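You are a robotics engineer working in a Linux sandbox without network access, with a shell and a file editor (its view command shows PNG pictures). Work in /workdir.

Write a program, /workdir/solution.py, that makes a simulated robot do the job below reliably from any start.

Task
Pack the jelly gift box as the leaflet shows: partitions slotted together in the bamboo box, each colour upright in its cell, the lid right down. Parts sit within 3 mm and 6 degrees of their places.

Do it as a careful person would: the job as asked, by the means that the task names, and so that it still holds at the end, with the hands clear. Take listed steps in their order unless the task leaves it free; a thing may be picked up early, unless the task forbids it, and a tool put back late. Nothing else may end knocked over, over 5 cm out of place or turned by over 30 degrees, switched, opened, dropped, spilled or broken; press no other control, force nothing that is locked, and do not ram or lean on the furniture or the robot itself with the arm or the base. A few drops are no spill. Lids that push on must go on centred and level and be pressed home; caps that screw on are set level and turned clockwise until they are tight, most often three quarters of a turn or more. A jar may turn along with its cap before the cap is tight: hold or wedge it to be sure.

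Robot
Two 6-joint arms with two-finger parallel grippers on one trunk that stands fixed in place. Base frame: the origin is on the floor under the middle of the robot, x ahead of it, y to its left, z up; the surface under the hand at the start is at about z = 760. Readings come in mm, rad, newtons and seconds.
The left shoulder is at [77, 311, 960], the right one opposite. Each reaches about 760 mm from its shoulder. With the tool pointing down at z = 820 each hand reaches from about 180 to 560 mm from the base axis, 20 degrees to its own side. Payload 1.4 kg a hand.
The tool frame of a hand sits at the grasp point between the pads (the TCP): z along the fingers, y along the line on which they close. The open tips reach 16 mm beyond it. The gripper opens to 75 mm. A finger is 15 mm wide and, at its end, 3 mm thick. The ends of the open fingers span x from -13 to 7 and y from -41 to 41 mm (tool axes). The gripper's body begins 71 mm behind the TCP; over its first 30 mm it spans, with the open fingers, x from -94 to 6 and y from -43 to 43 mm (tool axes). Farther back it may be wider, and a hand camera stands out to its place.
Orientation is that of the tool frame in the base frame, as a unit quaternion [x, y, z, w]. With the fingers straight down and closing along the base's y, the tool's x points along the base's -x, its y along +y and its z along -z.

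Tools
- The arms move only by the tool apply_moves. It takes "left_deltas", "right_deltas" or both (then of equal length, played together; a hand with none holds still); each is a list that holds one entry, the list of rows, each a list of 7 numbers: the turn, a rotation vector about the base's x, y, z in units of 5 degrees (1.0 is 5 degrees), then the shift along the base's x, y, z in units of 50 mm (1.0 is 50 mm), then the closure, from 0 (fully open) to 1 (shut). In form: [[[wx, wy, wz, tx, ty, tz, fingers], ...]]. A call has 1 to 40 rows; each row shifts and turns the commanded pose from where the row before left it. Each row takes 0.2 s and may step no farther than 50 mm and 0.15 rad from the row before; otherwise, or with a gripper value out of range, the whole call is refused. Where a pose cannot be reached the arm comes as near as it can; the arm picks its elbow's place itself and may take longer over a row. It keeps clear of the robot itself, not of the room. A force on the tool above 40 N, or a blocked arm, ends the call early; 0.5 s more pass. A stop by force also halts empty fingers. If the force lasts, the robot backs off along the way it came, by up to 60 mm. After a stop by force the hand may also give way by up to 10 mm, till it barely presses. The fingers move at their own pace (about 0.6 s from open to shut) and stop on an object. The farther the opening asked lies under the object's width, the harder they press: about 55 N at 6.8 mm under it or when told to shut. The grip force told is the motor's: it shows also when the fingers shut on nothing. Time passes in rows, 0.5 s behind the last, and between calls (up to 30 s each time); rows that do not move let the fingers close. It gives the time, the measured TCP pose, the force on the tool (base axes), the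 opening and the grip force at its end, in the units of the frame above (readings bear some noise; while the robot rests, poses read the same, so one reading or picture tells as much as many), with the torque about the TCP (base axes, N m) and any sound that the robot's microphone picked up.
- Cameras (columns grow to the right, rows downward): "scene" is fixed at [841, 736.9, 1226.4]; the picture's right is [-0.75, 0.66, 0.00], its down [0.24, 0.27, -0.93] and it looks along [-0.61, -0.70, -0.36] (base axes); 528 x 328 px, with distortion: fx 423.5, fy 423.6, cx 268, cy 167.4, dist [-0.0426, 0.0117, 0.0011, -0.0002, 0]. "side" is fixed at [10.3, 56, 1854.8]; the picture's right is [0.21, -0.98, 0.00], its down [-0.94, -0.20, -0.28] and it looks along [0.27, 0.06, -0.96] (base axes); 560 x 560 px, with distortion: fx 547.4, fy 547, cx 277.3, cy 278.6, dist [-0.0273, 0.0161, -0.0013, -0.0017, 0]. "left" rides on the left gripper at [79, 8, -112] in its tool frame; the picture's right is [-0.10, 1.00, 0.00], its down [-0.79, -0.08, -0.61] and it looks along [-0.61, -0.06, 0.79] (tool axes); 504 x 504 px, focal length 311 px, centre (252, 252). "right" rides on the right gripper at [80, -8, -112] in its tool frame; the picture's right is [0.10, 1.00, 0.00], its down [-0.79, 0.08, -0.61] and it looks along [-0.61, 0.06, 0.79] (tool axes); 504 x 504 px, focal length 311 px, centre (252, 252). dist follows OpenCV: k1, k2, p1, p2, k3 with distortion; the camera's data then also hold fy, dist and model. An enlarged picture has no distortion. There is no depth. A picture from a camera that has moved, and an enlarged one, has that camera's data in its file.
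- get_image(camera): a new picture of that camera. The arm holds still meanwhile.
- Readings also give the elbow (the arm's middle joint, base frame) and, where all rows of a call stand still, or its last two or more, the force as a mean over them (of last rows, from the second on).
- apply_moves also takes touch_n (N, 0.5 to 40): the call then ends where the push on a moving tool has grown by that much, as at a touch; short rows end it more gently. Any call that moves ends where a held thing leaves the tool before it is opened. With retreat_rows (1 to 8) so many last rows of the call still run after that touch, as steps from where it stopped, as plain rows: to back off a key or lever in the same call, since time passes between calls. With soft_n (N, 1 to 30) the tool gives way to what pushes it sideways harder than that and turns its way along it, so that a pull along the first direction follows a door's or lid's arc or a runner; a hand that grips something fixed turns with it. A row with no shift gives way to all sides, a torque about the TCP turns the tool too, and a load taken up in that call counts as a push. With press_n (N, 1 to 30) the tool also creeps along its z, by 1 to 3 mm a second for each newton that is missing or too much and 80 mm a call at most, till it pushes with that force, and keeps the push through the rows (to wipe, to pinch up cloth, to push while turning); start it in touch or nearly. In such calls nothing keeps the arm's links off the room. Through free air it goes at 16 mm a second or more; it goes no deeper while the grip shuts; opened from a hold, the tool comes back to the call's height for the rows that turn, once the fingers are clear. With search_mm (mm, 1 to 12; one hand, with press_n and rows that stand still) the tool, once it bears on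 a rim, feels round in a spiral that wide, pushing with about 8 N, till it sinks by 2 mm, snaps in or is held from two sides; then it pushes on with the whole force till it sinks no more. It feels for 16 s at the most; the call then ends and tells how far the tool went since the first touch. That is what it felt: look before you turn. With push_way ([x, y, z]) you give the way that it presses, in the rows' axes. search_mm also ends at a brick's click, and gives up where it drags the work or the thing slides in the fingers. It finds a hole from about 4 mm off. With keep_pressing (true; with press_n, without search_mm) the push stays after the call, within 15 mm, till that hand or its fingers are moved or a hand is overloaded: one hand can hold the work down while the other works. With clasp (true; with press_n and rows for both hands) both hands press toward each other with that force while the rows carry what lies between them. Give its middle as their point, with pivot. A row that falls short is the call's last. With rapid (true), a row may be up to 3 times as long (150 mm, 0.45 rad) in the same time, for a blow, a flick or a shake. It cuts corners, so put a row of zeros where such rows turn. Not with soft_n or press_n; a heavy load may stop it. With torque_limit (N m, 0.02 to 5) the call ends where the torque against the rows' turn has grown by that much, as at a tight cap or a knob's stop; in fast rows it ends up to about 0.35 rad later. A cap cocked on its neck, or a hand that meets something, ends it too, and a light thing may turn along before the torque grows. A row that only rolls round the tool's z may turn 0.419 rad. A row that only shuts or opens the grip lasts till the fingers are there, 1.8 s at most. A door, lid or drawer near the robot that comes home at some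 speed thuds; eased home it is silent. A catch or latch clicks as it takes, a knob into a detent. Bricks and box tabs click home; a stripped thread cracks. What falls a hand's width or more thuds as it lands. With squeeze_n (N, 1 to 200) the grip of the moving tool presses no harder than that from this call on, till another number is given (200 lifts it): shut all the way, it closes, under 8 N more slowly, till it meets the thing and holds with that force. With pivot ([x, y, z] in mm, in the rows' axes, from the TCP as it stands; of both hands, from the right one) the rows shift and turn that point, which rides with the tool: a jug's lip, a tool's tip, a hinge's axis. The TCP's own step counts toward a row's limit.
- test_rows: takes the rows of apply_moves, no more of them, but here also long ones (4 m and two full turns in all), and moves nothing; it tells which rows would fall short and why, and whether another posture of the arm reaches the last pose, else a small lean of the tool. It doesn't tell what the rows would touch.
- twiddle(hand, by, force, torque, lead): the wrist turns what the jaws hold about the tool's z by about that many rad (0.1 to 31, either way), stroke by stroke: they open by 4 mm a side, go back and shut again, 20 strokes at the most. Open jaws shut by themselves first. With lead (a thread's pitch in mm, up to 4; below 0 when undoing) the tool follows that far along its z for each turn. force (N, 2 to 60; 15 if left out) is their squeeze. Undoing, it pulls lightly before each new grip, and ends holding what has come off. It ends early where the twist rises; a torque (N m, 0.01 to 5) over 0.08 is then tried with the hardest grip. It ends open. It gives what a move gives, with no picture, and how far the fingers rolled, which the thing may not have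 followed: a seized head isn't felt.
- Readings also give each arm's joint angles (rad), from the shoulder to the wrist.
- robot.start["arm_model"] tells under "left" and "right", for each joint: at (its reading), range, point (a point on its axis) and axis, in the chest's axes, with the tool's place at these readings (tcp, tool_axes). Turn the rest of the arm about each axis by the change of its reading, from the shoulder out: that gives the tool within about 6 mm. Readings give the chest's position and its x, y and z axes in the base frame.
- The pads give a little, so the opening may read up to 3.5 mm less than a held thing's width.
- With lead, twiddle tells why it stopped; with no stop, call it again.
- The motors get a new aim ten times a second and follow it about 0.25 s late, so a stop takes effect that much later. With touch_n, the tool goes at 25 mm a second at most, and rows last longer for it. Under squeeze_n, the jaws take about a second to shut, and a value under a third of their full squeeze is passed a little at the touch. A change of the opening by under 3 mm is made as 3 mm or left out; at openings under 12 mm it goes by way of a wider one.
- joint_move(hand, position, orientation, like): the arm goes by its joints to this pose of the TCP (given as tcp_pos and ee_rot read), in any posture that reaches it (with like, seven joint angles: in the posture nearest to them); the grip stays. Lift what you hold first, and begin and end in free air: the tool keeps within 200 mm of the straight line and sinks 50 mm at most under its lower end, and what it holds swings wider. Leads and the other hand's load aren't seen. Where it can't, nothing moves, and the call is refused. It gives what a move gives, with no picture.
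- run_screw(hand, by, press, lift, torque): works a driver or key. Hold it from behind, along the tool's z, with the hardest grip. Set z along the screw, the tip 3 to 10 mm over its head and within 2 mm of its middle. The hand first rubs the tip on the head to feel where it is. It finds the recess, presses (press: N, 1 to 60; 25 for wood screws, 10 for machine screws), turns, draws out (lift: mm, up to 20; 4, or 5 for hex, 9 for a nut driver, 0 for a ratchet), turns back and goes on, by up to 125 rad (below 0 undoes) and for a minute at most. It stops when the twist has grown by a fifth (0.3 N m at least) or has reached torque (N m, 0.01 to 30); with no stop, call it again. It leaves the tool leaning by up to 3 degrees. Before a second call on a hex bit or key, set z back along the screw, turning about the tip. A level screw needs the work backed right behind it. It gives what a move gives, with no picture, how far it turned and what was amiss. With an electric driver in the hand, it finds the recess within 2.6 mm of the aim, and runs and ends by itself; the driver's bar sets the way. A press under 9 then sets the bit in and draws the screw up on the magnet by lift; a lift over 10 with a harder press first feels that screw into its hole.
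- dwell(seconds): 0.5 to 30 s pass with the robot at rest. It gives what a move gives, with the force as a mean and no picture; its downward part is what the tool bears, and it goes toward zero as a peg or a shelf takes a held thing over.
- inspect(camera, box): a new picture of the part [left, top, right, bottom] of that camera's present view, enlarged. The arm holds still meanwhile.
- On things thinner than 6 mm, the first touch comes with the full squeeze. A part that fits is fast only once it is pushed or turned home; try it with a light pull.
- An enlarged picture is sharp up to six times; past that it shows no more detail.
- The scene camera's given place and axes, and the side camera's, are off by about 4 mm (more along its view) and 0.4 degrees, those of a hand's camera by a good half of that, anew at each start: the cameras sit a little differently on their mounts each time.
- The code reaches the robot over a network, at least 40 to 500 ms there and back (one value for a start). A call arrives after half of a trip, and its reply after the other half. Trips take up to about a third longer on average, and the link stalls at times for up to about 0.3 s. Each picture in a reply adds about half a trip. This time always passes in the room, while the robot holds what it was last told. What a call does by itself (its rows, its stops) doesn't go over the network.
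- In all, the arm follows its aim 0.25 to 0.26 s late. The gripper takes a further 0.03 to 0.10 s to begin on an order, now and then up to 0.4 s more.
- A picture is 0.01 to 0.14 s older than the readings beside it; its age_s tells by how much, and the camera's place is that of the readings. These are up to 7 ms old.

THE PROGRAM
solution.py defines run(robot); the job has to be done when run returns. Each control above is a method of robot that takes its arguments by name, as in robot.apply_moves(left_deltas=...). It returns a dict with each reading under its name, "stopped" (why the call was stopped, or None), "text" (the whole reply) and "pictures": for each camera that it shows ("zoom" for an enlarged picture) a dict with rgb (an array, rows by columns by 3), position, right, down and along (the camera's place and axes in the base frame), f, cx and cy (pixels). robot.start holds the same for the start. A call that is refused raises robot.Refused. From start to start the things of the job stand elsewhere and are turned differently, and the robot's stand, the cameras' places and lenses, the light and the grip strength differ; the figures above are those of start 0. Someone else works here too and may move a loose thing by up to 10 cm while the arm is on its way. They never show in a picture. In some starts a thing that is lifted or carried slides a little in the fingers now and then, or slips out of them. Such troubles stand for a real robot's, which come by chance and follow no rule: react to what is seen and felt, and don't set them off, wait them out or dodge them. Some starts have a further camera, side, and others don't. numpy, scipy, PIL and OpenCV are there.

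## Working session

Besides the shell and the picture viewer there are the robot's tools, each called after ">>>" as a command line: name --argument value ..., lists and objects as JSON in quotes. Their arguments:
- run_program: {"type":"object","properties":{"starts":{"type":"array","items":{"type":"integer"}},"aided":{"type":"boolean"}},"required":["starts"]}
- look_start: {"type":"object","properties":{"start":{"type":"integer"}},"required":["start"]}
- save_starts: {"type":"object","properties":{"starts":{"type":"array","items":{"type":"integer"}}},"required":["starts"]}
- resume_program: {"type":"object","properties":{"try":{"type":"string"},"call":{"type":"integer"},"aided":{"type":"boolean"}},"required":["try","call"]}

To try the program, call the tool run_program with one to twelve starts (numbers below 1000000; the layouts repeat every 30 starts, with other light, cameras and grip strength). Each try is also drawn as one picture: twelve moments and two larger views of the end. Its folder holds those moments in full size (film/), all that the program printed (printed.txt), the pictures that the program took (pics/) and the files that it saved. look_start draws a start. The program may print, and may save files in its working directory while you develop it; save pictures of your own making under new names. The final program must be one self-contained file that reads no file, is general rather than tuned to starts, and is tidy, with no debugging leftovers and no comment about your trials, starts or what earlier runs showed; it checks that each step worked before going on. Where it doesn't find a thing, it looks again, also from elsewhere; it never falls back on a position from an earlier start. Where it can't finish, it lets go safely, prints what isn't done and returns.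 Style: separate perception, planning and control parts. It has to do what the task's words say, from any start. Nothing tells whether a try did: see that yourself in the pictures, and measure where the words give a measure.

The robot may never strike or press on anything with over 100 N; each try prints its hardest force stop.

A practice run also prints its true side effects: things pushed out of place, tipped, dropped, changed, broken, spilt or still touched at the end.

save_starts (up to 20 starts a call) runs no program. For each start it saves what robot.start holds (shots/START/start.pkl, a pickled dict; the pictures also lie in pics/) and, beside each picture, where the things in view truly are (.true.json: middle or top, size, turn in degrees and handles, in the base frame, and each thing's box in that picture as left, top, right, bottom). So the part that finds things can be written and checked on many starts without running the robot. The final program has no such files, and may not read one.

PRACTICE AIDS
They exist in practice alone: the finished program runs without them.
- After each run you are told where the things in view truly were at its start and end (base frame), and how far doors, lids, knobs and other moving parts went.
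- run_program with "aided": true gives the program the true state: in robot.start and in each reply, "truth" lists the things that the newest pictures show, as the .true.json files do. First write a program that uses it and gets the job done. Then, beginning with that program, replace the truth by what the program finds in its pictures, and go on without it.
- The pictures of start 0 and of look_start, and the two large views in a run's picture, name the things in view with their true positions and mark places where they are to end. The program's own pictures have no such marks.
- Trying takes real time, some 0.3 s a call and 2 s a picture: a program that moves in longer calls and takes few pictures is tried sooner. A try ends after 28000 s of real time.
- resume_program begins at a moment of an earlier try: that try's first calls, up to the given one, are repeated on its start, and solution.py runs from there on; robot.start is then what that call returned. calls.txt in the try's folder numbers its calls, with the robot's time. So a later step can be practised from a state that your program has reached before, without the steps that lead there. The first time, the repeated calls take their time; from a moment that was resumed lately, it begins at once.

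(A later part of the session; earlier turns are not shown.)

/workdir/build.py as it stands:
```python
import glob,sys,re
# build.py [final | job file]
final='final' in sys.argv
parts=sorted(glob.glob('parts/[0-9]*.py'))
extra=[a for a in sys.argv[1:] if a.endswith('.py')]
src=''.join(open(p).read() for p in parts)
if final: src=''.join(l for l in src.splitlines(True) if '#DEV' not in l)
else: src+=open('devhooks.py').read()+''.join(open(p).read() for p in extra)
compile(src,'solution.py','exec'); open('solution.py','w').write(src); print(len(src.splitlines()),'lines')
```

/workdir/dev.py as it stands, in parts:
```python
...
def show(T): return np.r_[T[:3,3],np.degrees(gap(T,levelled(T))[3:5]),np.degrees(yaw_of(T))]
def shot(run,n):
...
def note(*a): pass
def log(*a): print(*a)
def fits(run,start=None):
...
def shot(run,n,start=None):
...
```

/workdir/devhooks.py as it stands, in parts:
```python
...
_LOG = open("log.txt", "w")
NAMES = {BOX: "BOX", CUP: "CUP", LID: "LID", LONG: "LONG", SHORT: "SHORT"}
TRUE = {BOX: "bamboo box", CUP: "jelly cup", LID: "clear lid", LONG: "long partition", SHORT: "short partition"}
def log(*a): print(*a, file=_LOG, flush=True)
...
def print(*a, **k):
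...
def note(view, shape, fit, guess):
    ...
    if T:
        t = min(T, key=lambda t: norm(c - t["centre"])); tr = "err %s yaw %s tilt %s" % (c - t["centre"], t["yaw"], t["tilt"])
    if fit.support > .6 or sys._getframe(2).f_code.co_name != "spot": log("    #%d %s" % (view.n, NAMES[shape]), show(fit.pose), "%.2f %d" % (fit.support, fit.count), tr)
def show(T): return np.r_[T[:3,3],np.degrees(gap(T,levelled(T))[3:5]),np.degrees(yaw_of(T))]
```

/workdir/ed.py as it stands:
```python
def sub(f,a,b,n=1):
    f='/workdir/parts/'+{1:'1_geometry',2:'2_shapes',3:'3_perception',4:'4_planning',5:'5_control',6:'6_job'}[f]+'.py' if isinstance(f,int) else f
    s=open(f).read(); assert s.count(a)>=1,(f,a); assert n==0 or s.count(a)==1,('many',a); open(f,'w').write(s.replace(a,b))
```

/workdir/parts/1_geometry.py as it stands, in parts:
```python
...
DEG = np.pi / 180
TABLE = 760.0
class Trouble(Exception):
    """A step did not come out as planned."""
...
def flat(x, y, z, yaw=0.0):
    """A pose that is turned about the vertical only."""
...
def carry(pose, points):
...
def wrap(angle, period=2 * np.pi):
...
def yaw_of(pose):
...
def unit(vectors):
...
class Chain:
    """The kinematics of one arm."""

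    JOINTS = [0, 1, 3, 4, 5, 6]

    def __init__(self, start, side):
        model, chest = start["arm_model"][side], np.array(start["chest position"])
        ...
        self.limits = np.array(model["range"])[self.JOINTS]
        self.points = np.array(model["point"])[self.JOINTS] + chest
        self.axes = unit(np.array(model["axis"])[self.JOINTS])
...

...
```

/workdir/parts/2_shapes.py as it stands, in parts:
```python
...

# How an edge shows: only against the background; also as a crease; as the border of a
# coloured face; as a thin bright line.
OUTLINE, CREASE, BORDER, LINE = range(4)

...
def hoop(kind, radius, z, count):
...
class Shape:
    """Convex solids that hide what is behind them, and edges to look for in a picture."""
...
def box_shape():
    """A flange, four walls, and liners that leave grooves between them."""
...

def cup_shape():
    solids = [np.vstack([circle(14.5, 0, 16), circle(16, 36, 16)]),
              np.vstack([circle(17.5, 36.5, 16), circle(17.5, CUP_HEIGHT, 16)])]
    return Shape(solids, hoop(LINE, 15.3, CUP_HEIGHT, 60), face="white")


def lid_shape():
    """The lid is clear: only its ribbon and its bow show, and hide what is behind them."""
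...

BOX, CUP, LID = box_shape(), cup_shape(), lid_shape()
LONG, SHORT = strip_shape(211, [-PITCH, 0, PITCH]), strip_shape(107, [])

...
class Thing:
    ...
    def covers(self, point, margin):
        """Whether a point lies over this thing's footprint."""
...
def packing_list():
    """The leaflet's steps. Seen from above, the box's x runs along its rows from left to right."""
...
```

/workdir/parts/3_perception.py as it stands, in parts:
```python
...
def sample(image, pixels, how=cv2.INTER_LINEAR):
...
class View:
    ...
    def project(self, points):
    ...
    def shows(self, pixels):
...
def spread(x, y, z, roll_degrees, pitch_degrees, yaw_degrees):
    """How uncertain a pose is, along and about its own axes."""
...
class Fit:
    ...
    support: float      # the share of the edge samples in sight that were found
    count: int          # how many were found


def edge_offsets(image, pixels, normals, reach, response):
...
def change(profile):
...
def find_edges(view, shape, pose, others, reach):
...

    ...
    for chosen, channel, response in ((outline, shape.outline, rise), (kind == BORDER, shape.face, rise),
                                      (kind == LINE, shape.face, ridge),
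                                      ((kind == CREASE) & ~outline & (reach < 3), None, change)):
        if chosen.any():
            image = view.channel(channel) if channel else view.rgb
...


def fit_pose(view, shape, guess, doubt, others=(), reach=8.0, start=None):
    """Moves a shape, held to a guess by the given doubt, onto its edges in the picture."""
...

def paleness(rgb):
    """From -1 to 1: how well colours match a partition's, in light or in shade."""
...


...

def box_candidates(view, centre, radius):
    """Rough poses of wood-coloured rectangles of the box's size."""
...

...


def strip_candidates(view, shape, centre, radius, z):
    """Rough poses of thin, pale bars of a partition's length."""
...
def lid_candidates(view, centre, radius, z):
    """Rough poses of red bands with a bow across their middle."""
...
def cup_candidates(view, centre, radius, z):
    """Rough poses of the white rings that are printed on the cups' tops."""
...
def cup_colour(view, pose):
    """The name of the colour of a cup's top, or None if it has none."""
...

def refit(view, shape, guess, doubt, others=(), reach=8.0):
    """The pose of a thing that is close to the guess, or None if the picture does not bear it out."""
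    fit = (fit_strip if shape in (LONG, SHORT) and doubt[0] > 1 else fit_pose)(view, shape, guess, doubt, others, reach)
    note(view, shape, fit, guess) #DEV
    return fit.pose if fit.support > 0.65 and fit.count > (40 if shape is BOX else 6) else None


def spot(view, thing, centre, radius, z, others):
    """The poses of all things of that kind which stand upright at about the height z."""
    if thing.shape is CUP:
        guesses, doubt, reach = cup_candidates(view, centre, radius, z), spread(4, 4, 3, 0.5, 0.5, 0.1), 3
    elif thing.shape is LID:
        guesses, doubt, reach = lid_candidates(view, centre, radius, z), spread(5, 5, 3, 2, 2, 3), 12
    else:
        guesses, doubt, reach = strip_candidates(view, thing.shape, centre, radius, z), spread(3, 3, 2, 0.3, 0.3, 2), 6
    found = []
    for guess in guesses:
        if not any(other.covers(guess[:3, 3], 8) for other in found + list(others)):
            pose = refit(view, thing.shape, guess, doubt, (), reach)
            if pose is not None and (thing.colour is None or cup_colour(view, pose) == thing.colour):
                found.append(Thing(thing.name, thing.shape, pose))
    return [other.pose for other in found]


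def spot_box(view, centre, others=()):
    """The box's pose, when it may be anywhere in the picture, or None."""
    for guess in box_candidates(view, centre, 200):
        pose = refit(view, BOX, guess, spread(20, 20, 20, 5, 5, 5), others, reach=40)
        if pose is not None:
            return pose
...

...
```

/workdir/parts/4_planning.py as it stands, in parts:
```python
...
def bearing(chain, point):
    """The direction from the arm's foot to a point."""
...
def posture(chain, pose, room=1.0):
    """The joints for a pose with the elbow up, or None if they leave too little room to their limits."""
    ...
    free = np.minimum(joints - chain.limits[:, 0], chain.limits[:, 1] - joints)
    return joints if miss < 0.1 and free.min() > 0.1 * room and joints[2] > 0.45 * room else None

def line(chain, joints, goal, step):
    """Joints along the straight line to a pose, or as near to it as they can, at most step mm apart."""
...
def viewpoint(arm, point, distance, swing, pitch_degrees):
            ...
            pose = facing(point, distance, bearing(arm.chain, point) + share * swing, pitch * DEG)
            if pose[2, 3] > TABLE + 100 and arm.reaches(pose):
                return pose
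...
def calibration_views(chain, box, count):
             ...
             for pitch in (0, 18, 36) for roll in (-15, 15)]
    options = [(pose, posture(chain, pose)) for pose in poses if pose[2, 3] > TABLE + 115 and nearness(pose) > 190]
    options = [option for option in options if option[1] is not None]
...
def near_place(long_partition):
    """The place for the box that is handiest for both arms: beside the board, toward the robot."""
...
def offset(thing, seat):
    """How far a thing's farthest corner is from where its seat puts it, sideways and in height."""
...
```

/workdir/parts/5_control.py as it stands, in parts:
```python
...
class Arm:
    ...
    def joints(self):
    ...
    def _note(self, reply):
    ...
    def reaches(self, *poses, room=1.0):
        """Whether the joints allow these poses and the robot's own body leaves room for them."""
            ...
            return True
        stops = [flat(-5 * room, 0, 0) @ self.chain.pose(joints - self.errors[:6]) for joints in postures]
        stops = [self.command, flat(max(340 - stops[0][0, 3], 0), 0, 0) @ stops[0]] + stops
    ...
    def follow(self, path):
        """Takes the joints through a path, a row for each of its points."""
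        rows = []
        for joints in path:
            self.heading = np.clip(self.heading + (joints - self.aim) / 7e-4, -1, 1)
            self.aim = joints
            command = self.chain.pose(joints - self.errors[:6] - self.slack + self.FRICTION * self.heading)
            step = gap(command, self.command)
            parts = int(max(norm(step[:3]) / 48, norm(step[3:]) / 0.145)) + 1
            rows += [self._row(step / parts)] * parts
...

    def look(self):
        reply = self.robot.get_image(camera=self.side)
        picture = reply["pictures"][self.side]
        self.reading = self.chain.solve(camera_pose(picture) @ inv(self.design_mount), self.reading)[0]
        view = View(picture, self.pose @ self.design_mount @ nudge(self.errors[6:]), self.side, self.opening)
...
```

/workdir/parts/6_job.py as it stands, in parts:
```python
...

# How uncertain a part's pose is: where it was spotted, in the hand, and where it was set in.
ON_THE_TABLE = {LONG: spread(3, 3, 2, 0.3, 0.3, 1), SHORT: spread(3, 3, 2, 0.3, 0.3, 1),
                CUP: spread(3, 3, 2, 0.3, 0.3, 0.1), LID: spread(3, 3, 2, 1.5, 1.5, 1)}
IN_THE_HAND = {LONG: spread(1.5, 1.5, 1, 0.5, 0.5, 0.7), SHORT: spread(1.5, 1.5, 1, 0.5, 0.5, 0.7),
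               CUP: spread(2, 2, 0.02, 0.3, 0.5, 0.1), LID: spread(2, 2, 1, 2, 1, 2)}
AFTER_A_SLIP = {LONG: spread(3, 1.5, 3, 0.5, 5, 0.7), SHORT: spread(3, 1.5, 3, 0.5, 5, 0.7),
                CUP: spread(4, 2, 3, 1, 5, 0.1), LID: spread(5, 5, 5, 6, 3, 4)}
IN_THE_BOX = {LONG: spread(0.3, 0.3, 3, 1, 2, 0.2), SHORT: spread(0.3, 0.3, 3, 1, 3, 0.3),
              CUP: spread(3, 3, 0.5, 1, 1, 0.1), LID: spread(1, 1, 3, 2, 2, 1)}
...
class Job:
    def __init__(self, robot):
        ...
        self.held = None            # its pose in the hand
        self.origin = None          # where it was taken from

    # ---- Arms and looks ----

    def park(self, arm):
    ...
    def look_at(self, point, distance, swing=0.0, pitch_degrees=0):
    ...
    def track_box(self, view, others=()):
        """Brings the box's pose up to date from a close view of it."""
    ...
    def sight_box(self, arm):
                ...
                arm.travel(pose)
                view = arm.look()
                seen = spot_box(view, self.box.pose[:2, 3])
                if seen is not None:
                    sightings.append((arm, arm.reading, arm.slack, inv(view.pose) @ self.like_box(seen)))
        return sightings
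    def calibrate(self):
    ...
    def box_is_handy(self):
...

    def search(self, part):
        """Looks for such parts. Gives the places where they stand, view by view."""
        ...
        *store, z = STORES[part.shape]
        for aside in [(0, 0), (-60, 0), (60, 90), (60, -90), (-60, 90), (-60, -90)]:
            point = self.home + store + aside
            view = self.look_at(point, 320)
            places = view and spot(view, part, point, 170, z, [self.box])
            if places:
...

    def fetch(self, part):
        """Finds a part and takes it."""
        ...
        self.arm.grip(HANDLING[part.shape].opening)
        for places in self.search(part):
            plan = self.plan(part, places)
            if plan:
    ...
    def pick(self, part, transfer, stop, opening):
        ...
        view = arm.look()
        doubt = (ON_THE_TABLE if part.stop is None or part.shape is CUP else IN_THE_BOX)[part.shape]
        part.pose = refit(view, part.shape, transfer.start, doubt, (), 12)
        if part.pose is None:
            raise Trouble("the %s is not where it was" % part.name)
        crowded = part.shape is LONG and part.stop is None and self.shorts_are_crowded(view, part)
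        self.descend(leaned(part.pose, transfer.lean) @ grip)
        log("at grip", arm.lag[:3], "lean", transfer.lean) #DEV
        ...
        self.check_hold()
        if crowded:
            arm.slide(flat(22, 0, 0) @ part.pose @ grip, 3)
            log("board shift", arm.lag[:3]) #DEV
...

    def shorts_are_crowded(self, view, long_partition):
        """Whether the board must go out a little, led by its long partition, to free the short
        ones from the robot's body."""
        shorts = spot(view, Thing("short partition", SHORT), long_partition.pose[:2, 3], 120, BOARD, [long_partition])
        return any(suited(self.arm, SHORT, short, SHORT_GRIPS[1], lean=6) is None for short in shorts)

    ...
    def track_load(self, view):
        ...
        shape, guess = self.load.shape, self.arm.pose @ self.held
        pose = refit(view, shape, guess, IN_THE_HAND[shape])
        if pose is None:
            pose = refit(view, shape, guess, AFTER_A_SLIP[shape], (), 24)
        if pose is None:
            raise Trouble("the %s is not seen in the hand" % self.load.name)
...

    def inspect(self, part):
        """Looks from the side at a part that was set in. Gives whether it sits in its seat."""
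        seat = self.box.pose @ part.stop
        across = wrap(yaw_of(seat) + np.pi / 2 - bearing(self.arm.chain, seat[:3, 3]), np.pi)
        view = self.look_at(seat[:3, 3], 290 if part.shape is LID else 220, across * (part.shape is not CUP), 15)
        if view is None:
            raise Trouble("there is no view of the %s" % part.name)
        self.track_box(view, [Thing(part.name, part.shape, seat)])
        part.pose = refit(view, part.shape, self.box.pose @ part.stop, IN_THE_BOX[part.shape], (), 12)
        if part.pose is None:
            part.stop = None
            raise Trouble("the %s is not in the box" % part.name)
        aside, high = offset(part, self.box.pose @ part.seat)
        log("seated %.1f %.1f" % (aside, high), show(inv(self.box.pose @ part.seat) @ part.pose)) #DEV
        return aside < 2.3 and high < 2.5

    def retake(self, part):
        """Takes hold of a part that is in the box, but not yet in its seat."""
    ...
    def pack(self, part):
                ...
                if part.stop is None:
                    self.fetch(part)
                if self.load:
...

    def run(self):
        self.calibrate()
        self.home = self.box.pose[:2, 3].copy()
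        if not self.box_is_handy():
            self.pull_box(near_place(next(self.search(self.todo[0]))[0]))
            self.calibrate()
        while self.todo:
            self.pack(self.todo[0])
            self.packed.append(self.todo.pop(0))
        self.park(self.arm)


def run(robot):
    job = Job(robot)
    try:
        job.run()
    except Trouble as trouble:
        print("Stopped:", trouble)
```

```bash
cd /workdir && cat > e2.py <<'EOF'
from ed import sub
# shapes
sub(2,'''# How an edge shows: only against the background; also as a crease; as the border of a
# coloured face; as a thin bright line.
OUTLINE, CREASE, BORDER, LINE = range(4)''','''# How an edge shows: only against the background; also as a crease; as the border of a
# coloured face; as a thin bright line; as any strong change of colour.
OUTLINE, CREASE, BORDER, LINE, STEP = range(5)''')
sub(2,'''def cup_shape():
    solids''','''def cup_shape(edges):
    solids''')
sub(2,'''    return Shape(solids, hoop(LINE, 15.3, CUP_HEIGHT, 60), face="white")''','''    return Shape(solids, edges, face="white")''')
sub(2,'''BOX, CUP, LID = box_shape(), cup_shape(), lid_shape()
''','''BOX, LID = box_shape(), lid_shape()
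CUP = cup_shape(hoop(LINE, 15.3, CUP_HEIGHT, 60))           # known by the ring printed on its top
SHINY_CUP = cup_shape(hoop(STEP, 17.5, CUP_HEIGHT, 60))     # known by its rim, when glare hides the ring
''')
# perception
sub(3,'''    count: int          # how many were found
''','''    count: int          # how many were found
    ends: tuple = ()    # of a partition: how clearly each end in sight shows, up to 1
''')
sub(3,'''                                      (kind == LINE, shape.face, ridge),
''','''                                      (kind == LINE, shape.face, ridge),
                                      (kind == STEP, None, lambda profile: change(profile) / 3),
''')
a=open('/workdir/parts/3_perception.py').read()
i,j=a.index('def paleness'),a.index('def box_candidates')
a=a[:i]+'''def tint_of(rgb):
    return np.log((rgb[..., 2] + 2) / (rgb[..., 0] + 2))


def end_contrasts(view, shape, pose, shifts):
    """For each end in sight and each lengthwise shift: how clearly a partition's colour stops there."""
    top = view.project(carry(pose, shape.points * [1, 0, 1]))
    tints = tint_of(sample(view.rgb, top[:, None])[view.shows(top), 0])
    tint = np.clip(np.median(tints) if len(tints) else 0, -0.42, -0.2) - 0.02
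    half, steps, contrasts = shape.corners[:, 0].max(), np.arange(-3.75, 4, 0.5), []
    for sign in (1, -1):
        profile = np.array([(half, 0, 0), (half, 0, 20), (half - 2, 0, 22), (half - 7, 0, 22)]) * [sign, 1, 1]
        pixels = view.project(carry(pose, profile))
        inward = unit(pixels[3] - pixels[2])
        corner = profile[(pixels @ inward).argmin()]
        if view.shows(view.project(carry(pose, [corner + (3 * sign, 0, 0), corner]))).all():
            ends = view.project(carry(pose, corner + np.outer(shifts, (1, 0, 0))))
            rgb = sample(view.rgb, ends[:, None] + steps[:, None] * inward)
            alike = np.where(rgb.min(-1) > 205, 1, np.clip(2 - np.abs(tint_of(rgb) - tint) / 0.085, -1, 1))
            contrasts.append((alike * np.sign(steps)).mean(1))
    return contrasts


def fit_strip(view, shape, guess, doubt, others=(), reach=8.0):
    """Like fit_pose. A partition's place along its length is found from where its colour ends."""
    across = np.r_[0.01, doubt[1:]]
    pose = fit_pose(view, shape, guess, across, others, reach).pose
    shifts = np.linspace(-4, 4, 161) * doubt[0]
    contrasts = end_contrasts(view, shape, pose, shifts)
    best = np.argmax(sum(contrasts) - 0.02 * (shifts / doubt[0]) ** 2)
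    shift = flat(shifts[best], 0, 0)
    fit = fit_pose(view, shape, guess @ shift, across, others, 2.0, start=pose @ shift)
    fit.ends = tuple(contrast[best] for contrast in contrasts)
    return fit


def fit_shape(view, shape, guess, doubt, others=(), reach=8.0):
    fit = (fit_strip if shape in (LONG, SHORT) and doubt[0] > 1 else fit_pose)(view, shape, guess, doubt, others, reach)
    note(view, shape, fit, guess) #DEV
    return fit


'''+a[j:]
i,j=a.index('def refit'),a.index('def spot_box')
a=a[:i]+'''def refit(view, shape, guess, doubt, others=(), reach=8.0):
    """The pose of a thing that is close to the guess, or None if the picture does not bear it out."""
    fit = fit_shape(view, shape, guess, doubt, others, reach)
    support, count = {BOX: (0.65, 40), LID: (0.5, 20)}.get(shape, (0.65, 6))
    if fit.support > support and fit.count > count and max(fit.ends, default=1) > 0.25:
        return fit.pose
    return refit(view, SHINY_CUP, guess, doubt, others, reach) if shape is CUP else None


def spot(view, thing, centre, radius, z, others):
    """The poses of all things of that kind which stand upright at about the height z, in full view."""
    if thing.shape is CUP:
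        guesses, doubt, reach = cup_candidates(view, centre, radius, z), spread(4, 4, 3, 0.5, 0.5, 0.1), 3
    elif thing.shape is LID:
        guesses, doubt, reach = lid_candidates(view, centre, radius, z), spread(5, 5, 3, 2, 2, 3), 12
    else:
        guesses, doubt, reach = strip_candidates(view, thing.shape, centre, radius, z), spread(3, 3, 2, 0.3, 0.3, 2), 6
    enough = {LONG: 70, SHORT: 42, CUP: 40, LID: 45}[thing.shape]
    found = []
    for guess in guesses:
        if not any(other.covers(guess[:3, 3], 8) for other in found + list(others)):
            fit = fit_shape(view, thing.shape, guess, doubt, (), reach)
            if fit.count >= enough and min(fit.ends, default=1) > 0.25:
                if thing.colour is None or cup_colour(view, fit.pose) == thing.colour:
                    found.append(Thing(thing.name, thing.shape, fit.pose))
    return [other.pose for other in found]


'''+a[j:]
open('/workdir/parts/3_perception.py','w').write(a)
EOF
cp -r parts parts_022; python e2.py; cat > s5.py <<'EOF'
from dev import *
# rim fit against ring fit on true cups, and on empty cells
IN={'table':spread(3,3,2,.3,.3,.1),'hand':spread(2,2,.02,.3,.5,.1),'box':spread(3,3,.5,1,1,.1)}
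res={k:[] for k in IN}; empty=[]
for st in (1,3,5,6,7,8,16,19):
    F=fits(22,st)
    for n in sorted({f[0] for f in F if f[1]=='CUP'}):
        C=[f for f in F if f[0]==n and f[1]=='CUP']; B=[f for f in F if f[0]==n and f[1]=='BOX']
        if len(C)>2: continue
        v=shot(22,n,st); f=C[0]
        kind='hand' if v.d['opening']<38 else 'box' if B else 'table'
        if kind=='table' and norm(v.pose[:3,3]-f[2][:3,3])>260: continue
        g=fit_pose(v,SHINY_CUP,f[3],IN[kind],(),8 if kind=='hand' else 12)
        d=(inv(f[2])@g.pose)[:3,3]
        res[kind].append((f[4],g.support,*d))
        if f[4]<.75: print(st,n,kind,'ring %.2f rim %.2f'%(f[4],g.support),d, (inv(f[3])@g.pose)[:3,3])
        if kind=='box':
            T=np.array([t['centre'] for t in v.d['truth'] if t['name']=='jelly cup']); off=B[0][2][:3,3]-[t['centre'] for t in v.d['truth'] if t['name']=='bamboo box'][0]
            for p in packing_list()[4:12]:
                s=B[0][2]@p.seat
                if norm((T+off-s[:3,3])[:,:2],axis=1).min()>25:
                    g=fit_pose(v,SHINY_CUP,s,IN['box'],(),12); r=fit_pose(v,CUP,s,IN['box'],(),12)
                    if g.support: empty.append((g.support,g.count/g.support,r.support))
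for k,r in res.items():
    r=np.array(r); print(k,len(r),'ring',np.percentile(r[:,0],[0,5,50]),'rim',np.percentile(r[:,1],[0,5,50]),'diff',np.percentile(np.abs(r[:,2:]),[50,95],axis=0))
e=np.array(empty); print('empty',len(e),np.percentile(e[:,0],[50,90,99,100]),np.percentile(e[:,2],[50,90,99,100]))
EOF
python s5.py
```

```text
1 58 hand ring 0.46 rim 0.97 [2.8  0.37 0.  ] [3.93 0.15 0.  ]
1 93 table ring 0.60 rim 1.00 [-2.6   0.14  3.41] [-2.14 -1.48  3.1 ]
1 95 table ring 0.48 rim 1.00 [-2.61  0.2   3.54] [-2.55 -1.31  3.25]
1 97 table ring 0.47 rim 1.00 [-2.42  0.26  3.23] [-2.59 -1.3   2.94]
1 99 table ring 0.55 rim 1.00 [-2.44  0.25  3.31] [-2.5  -1.53  2.89]
1 101 table ring 0.53 rim 1.00 [-2.39  0.18  3.2 ] [-2.24 -1.47  2.96]
1 103 table ring 0.57 rim 1.00 [-2.49  0.22  3.42] [-2.64 -1.8   2.89]
1 105 table ring 0.55 rim 1.00 [-2.37  0.19  3.16] [-2.23 -1.34  2.72]
1 107 table ring 0.58 rim 1.00 [-2.44  0.27  3.26] [-2.51 -1.51  2.78]
3 88 hand ring 0.49 rim 0.75 [ 0.99 -1.34 -0.  ] [ 0.58 -1.58 -0.  ]
16 56 hand ring 0.36 rim 0.73 [-1.13 -0.16 -0.  ] [-1.   -0.25 -0.  ]
16 57 hand ring 0.47 rim 0.93 [-1.05 -0.03 -0.  ] [-0.86 -0.12 -0.  ]
16 58 hand ring 0.25 rim 0.60 [-1.1  -0.16 -0.  ] [-1.05 -0.31 -0.  ]
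16 59 hand ring 0.42 rim 0.90 [-0.93  0.02  0.  ] [-0.72 -0.1  -0.  ]
16 60 hand ring 0.42 rim 0.73 [-1.13  0.17 -0.  ] [-0.95 -0.04 -0.  ]
16 61 hand ring 0.47 rim 0.83 [-0.99 -0.03 -0.  ] [-0.83 -0.15 -0.  ]
16 62 hand ring 0.47 rim 0.83 [-1.07  0.03 -0.  ] [-0.88 -0.13 -0.  ]
16 63 hand ring 0.44 rim 0.90 [-0.96  0.05 -0.  ] [-0.77 -0.07 -0.  ]
19 70 table ring 0.38 rim 1.00 [ 0.01 -0.22  1.86] [-2.33 -1.31  1.35]
19 72 table ring 0.38 rim 1.00 [ 0.19 -0.07  1.89] [-2.09 -1.36  1.4 ]
19 74 table ring 0.37 rim 1.00 [ 0.09 -0.14  1.99] [-1.99 -1.35  1.57]
19 76 table ring 0.35 rim 1.00 [0.09 0.09 1.87] [-2.17 -1.18  1.33]
19 78 table ring 0.37 rim 1.00 [0.15 0.2  1.97] [-1.93 -1.94  1.5 ]
19 80 table ring 0.37 rim 1.00 [ 0.   -0.13  2.09] [-2.21 -1.53  1.61]
19 82 table ring 0.37 rim 1.00 [ 0.08 -0.21  1.73] [-1.83 -1.45  1.43]
19 84 table ring 0.35 rim 1.00 [0.26 0.2  1.76] [-2.01 -1.26  1.33]
table 66 ring [0.35 0.37 1.  ] rim [0.47 0.5  0.7 ] diff [[0.92 0.35 1.23]
 [2.74 1.62 3.42]]
hand 286 ring [0.25 0.89 1.  ] rim [0.38 0.45 0.62] diff [[1.25 0.74 0.  ]
 [1.81 2.21 0.  ]]
box 49 ring [1. 1. 1.] rim [0.5  0.52 0.6 ] diff [[1.12 1.36 0.05]
 [2.72 2.2  0.13]]
empty 134 [0.22 0.38 0.48 0.5 ] [0.17 0.27 0.36 0.42]
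```

```bash
cd /workdir && cat > e3.py <<'EOF'
from ed import sub
sub(2,"hoop(STEP, 17.5,","hoop(STEP, 17.7,")
sub(3,'''    if fit.support > support and fit.count > count and max(fit.ends, default=1) > 0.25:
        return fit.pose
    return refit(view, SHINY_CUP, guess, doubt, others, reach) if shape is CUP else None
''','''    return fit.pose if fit.support > support and fit.count > count and max(fit.ends, default=1) > 0.25 else None


def track(view, shape, guess, *doubts):
    """Like refit, with wider and wider doubts; a cup is also looked for by its rim."""
    for look in (CUP, SHINY_CUP) if shape is CUP else (shape,):
        for doubt, reach in doubts:
            pose = refit(view, look, guess, doubt, (), reach)
            if pose is not None:
                return pose
    return None
''')
# elbow
sub(1,'''    JOINTS = [0, 1, 3, 4, 5, 6]
''','''    JOINTS = [0, 1, 3, 4, 5, 6]
    ELBOW, LEAST_BEND = 2, 0.52         # a straighter arm strays from its readings
''')
sub(1,'''        self.points = np.array(model["point"])''','''        self.limits[self.ELBOW, 0] = self.LEAST_BEND
        self.points = np.array(model["point"])''')
sub(4,"free.min() > 0.1 * room and joints[2] > 0.45 * room else None","free.min() > 0.1 * room else None")
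sub(4,"if pose[2, 3] > TABLE + 100 and arm.reaches(pose):","if pose[2, 3] > TABLE + 100 and arm.reaches(pose, room=1.8):")
sub(4,"options = [(pose, posture(chain, pose)) for","options = [(pose, posture(chain, pose, 1.5)) for")
sub(5,"stops = [flat(-5 * room, 0, 0)","stops = [flat(-5 * min(room, 1), 0, 0)")
sub(5,'''            self.heading = np.clip(self.heading + (joints - self.aim) / 7e-4, -1, 1)
''','''            haste = abs(joints - self.aim)[Chain.ELBOW] / (0.06 * joints[Chain.ELBOW])
            self.heading = np.clip(self.heading + (joints - self.aim) / 7e-4, -1, 1)
''')
sub(5,"norm(step[3:]) / 0.145)) + 1","norm(step[3:]) / 0.145, haste)) + 1")
sub(5,'''        """Takes the joints through a path, a row for each of its points."""''','''        """Takes the joints through a path, a row or more for each of its points."""''')
sub(5,'''    def look(self):
''','''    def look(self):
        if self.joints[Chain.ELBOW] < 0.8:
            self._note(self.robot.dwell(seconds=1.0))       # a stretched arm is slow to come to rest
''')
# job
sub(6,'''# How uncertain a part's pose is''','''# Views to search from: how far aside of that place they aim, their swing and their pitch in degrees.
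SURVEYS = [((0, 0), 0, 0), ((-50, 0), 20, 20), ((50, 0), -20, 0), ((-60, 0), 0, -10),
           ((60, 90), 0, 0), ((60, -90), 0, 0), ((-60, 90), 0, 0), ((-60, -90), 0, 0)]

# How uncertain a part's pose is''')
sub(6,'''    def search(self, part):''','''    def search(self, part, first_view=0):''')
sub(6,'''        for aside in [(0, 0), (-60, 0), (60, 90), (60, -90), (-60, 90), (-60, -90)]:
            point = self.home + store + aside
            view = self.look_at(point, 320)
''','''        for aside, swing, pitch in SURVEYS[first_view:] + SURVEYS[:first_view]:
            point = self.home + store + aside
            view = self.look_at(point, 320, swing * DEG, pitch)
''')
sub(6,'''    def fetch(self, part):''','''    def fetch(self, part, attempt):''')
sub(6,'''in self.search(part):
            plan''','''in self.search(part, attempt % 4):
            plan''')
sub(6,"self.fetch(part)","self.fetch(part, attempt)")
sub(6,'''        view = arm.look()
        doubt = (ON_THE_TABLE if part.stop is None or part.shape is CUP else IN_THE_BOX)[part.shape]
        part.pose = refit(view, part.shape, transfer.start, doubt, (), 12)
''','''        doubt = (ON_THE_TABLE if part.stop is None or part.shape is CUP else IN_THE_BOX)[part.shape]
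        part.pose = track(arm.look(), part.shape, transfer.start, (doubt, 12))
''')
sub(6,'''        crowded = part.shape is LONG and part.stop is None and self.shorts_are_crowded(view, part)
''','')
sub(6,'''        if crowded:
''','''        if self.crowded:
            self.crowded = False
''')
sub(6,'''    def shorts_are_crowded(self, view, long_partition):''','''    def shorts_are_crowded(self):''')
sub(6,'''        shorts = spot(view, Thing("short partition", SHORT), long_partition.pose[:2, 3], 120, BOARD, [long_partition])
''','''        shorts = next(self.search(Thing("short partition", SHORT)), [])
''')
sub(6,'''        self.origin = None          # where it was taken from
''','''        self.origin = None          # where it was taken from
        self.crowded = False        # whether the board has yet to be led away from the robot
''')
sub(6,'''        pose = refit(view, shape, guess, IN_THE_HAND[shape])
        if pose is None:
            pose = refit(view, shape, guess, AFTER_A_SLIP[shape], (), 24)
''','''        pose = track(view, shape, guess, (IN_THE_HAND[shape], 8), (AFTER_A_SLIP[shape], 24))
''')
a=open('/workdir/parts/6_job.py').read()
i,j=a.index('    def inspect'),a.index('    def retake')
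a=a[:i]+'''    def inspect(self, part):
        """Looks from the side at a part that was set in. Gives whether it sits in its seat."""
        stop = self.box.pose @ part.stop
        across = wrap(yaw_of(stop) + np.pi / 2 - bearing(self.arm.chain, stop[:3, 3]), np.pi) * (part.shape is not CUP)
        for swing, pitch in ((0, 15), (30, 0), (-30, 30)):
            view = self.look_at(stop[:3, 3], 290 if part.shape is LID else 220, across + swing * DEG, pitch)
            if view:
                self.track_box(view, [Thing(part.name, part.shape, stop)])
                part.pose = refit(view, part.shape, self.box.pose @ part.stop, IN_THE_BOX[part.shape], (), 12)
                if part.pose is not None:
                    aside, high = offset(part, self.box.pose @ part.seat)
                    log("seated %.1f %.1f" % (aside, high), show(inv(self.box.pose @ part.seat) @ part.pose)) #DEV
                    return aside < 2.3 and high < 2.5
        part.stop = None
        raise Trouble("the %s is not in the box" % part.name)

'''+a[j:]
i=a.index('    def run(self):')
a=a[:i]+'''    def run(self):
        self.calibrate()
        self.home = self.box.pose[:2, 3].copy()
        if not self.box_is_handy():
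            self.pull_box(near_place(next(self.search(self.todo[0]))[0]))
            self.calibrate()
        self.crowded = self.shorts_are_crowded()
        while self.todo:
            if self.todo[0].shape is LID:
                for cup in [part for part in self.packed if part.shape is CUP]:
                    self.pack(cup)
            self.pack(self.todo[0])
            self.packed.append(self.todo.pop(0))
        self.park(self.arm)


def run(robot):
    job = Job(robot)
    try:
        job.run()
    except Trouble as trouble:
        print("Stopped:", trouble)
'''
open('/workdir/parts/6_job.py','w').write(a)
sub('devhooks.py','NAMES = {BOX: "BOX",','NAMES = {SHINY_CUP: "SHINY_CUP", BOX: "BOX",')
sub('devhooks.py','TRUE = {BOX:','TRUE = {SHINY_CUP: "jelly cup", BOX:')
sub('devhooks.py','sys._getframe(2).f_code.co_name != "spot": log("    #%d %s" % (view.n, NAMES[shape]), show(fit.pose), "%.2f %d" % (fit.support, fit.count), tr)','sys._getframe(2).f_code.co_name != "spot": log("    #%d %s" % (view.n, NAMES[shape]), show(fit.pose), "%.2f %d" % (fit.support, fit.count), tr, ["%.2f" % e for e in fit.ends] or "")')
EOF
python e3.py && python build.py && cat > s6.py <<'EOF'
from dev import *
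# spot on the survey pictures of run 22
for st in (1,2,3,4,5,6,7,8,12,16,18,19):
    F=fits(22,st); out=[]
    for n,name in sorted({(f[0],f[1]) for f in F if f[1] in('LONG','SHORT','LID')}):
        v=shot(22,n,st)
        if v.pose[2,3]<1030 or v.d['opening']<10 or any(f[0]==n and f[1]=='BOX' for f in F): continue
        sh=globals()[name]; key={'LONG':'long partition','SHORT':'short partition','LID':'clear lid'}[name]
        T=[t for t in v.d['truth'] if t['name']==key and t['centre'][2]<805]
        c=np.mean([f[3][:2,3] for f in F if f[0]==n],0)
        P=spot(v,Thing('x',sh),c,170,BOARD,[])
        d=[min([norm(p[:2,3]-t['centre'][:2]) for t in T]+[999]) for p in P]
        out.append('%d%s:%d%s'%(n,name[:2],len(P),'!'*sum(x>32 for x in d)))
        if name=='LONG': out.append('(s%d)'%len(spot(v,Thing('x',SHORT),c,170,BOARD,[])))
    print(st,' '.join(out))
EOF
python s6.py
```

```text
1443 lines
1 13LO:1 (s2) 19SH:3 25SH:2 31SH:1 33SH:1 35SH:1 37SH:1 39SH:1
2 13LO:1 (s1) 15LO:1 (s1) 17LO:1 (s1) 19LO:1 (s1) 21LO:1 (s1) 23LO:1 (s1) 25LO:1 (s1) 27LO:1 (s1)
3 13LO:1 (s3) 20SH:3 27SH:2 34SH:1 117LI:1
4 13LO:1 (s3) 15LO:1 (s3) 17LO:1 (s3) 19LO:1 (s3) 21LO:1 (s3) 23LO:1 (s3) 25LO:1 (s3) 27LO:1 (s3)
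5 12LO:1 (s2) 27LO:1 (s2) 34SH:3 40SH:2 47SH:1 137LI:1
6 13LO:1 (s3) 28LO:1 (s3) 35SH:3 42SH:2 48SH:2 121LI:1
7 13LO:1 (s3) 28LO:1 (s3) 35SH:3 45SH:2 53SH:1 126LI:1 128LI:0 129LI:1 131LI:0 132LI:1
8 13LO:1 (s4) 28LO:1 (s4) 30LO:1 (s4) 32LO:1 (s4) 39SH:3 47SH:2 53SH:1 131LI:1
12 13LO:1 (s3) 28LO:1 (s2) 30LO:1 (s2) 32LO:1 (s2) 34LO:1 (s2) 36LO:1 (s2) 38LO:1 (s2) 40LO:1 (s2) 42LO:1 (s2)
16 13LO:1 (s3) 28LO:1 (s3) 34SH:4! 40SH:2 46SH:1
18 13LO:1 (s2) 28LO:1 (s2) 30LO:1 (s2) 32LO:1 (s2) 34LO:1 (s2) 36LO:1 (s2) 38LO:1 (s2) 40LO:1 (s2) 42LO:1 (s2)
19 13LO:1 (s3) 20SH:3 28SH:3 36SH:2
```

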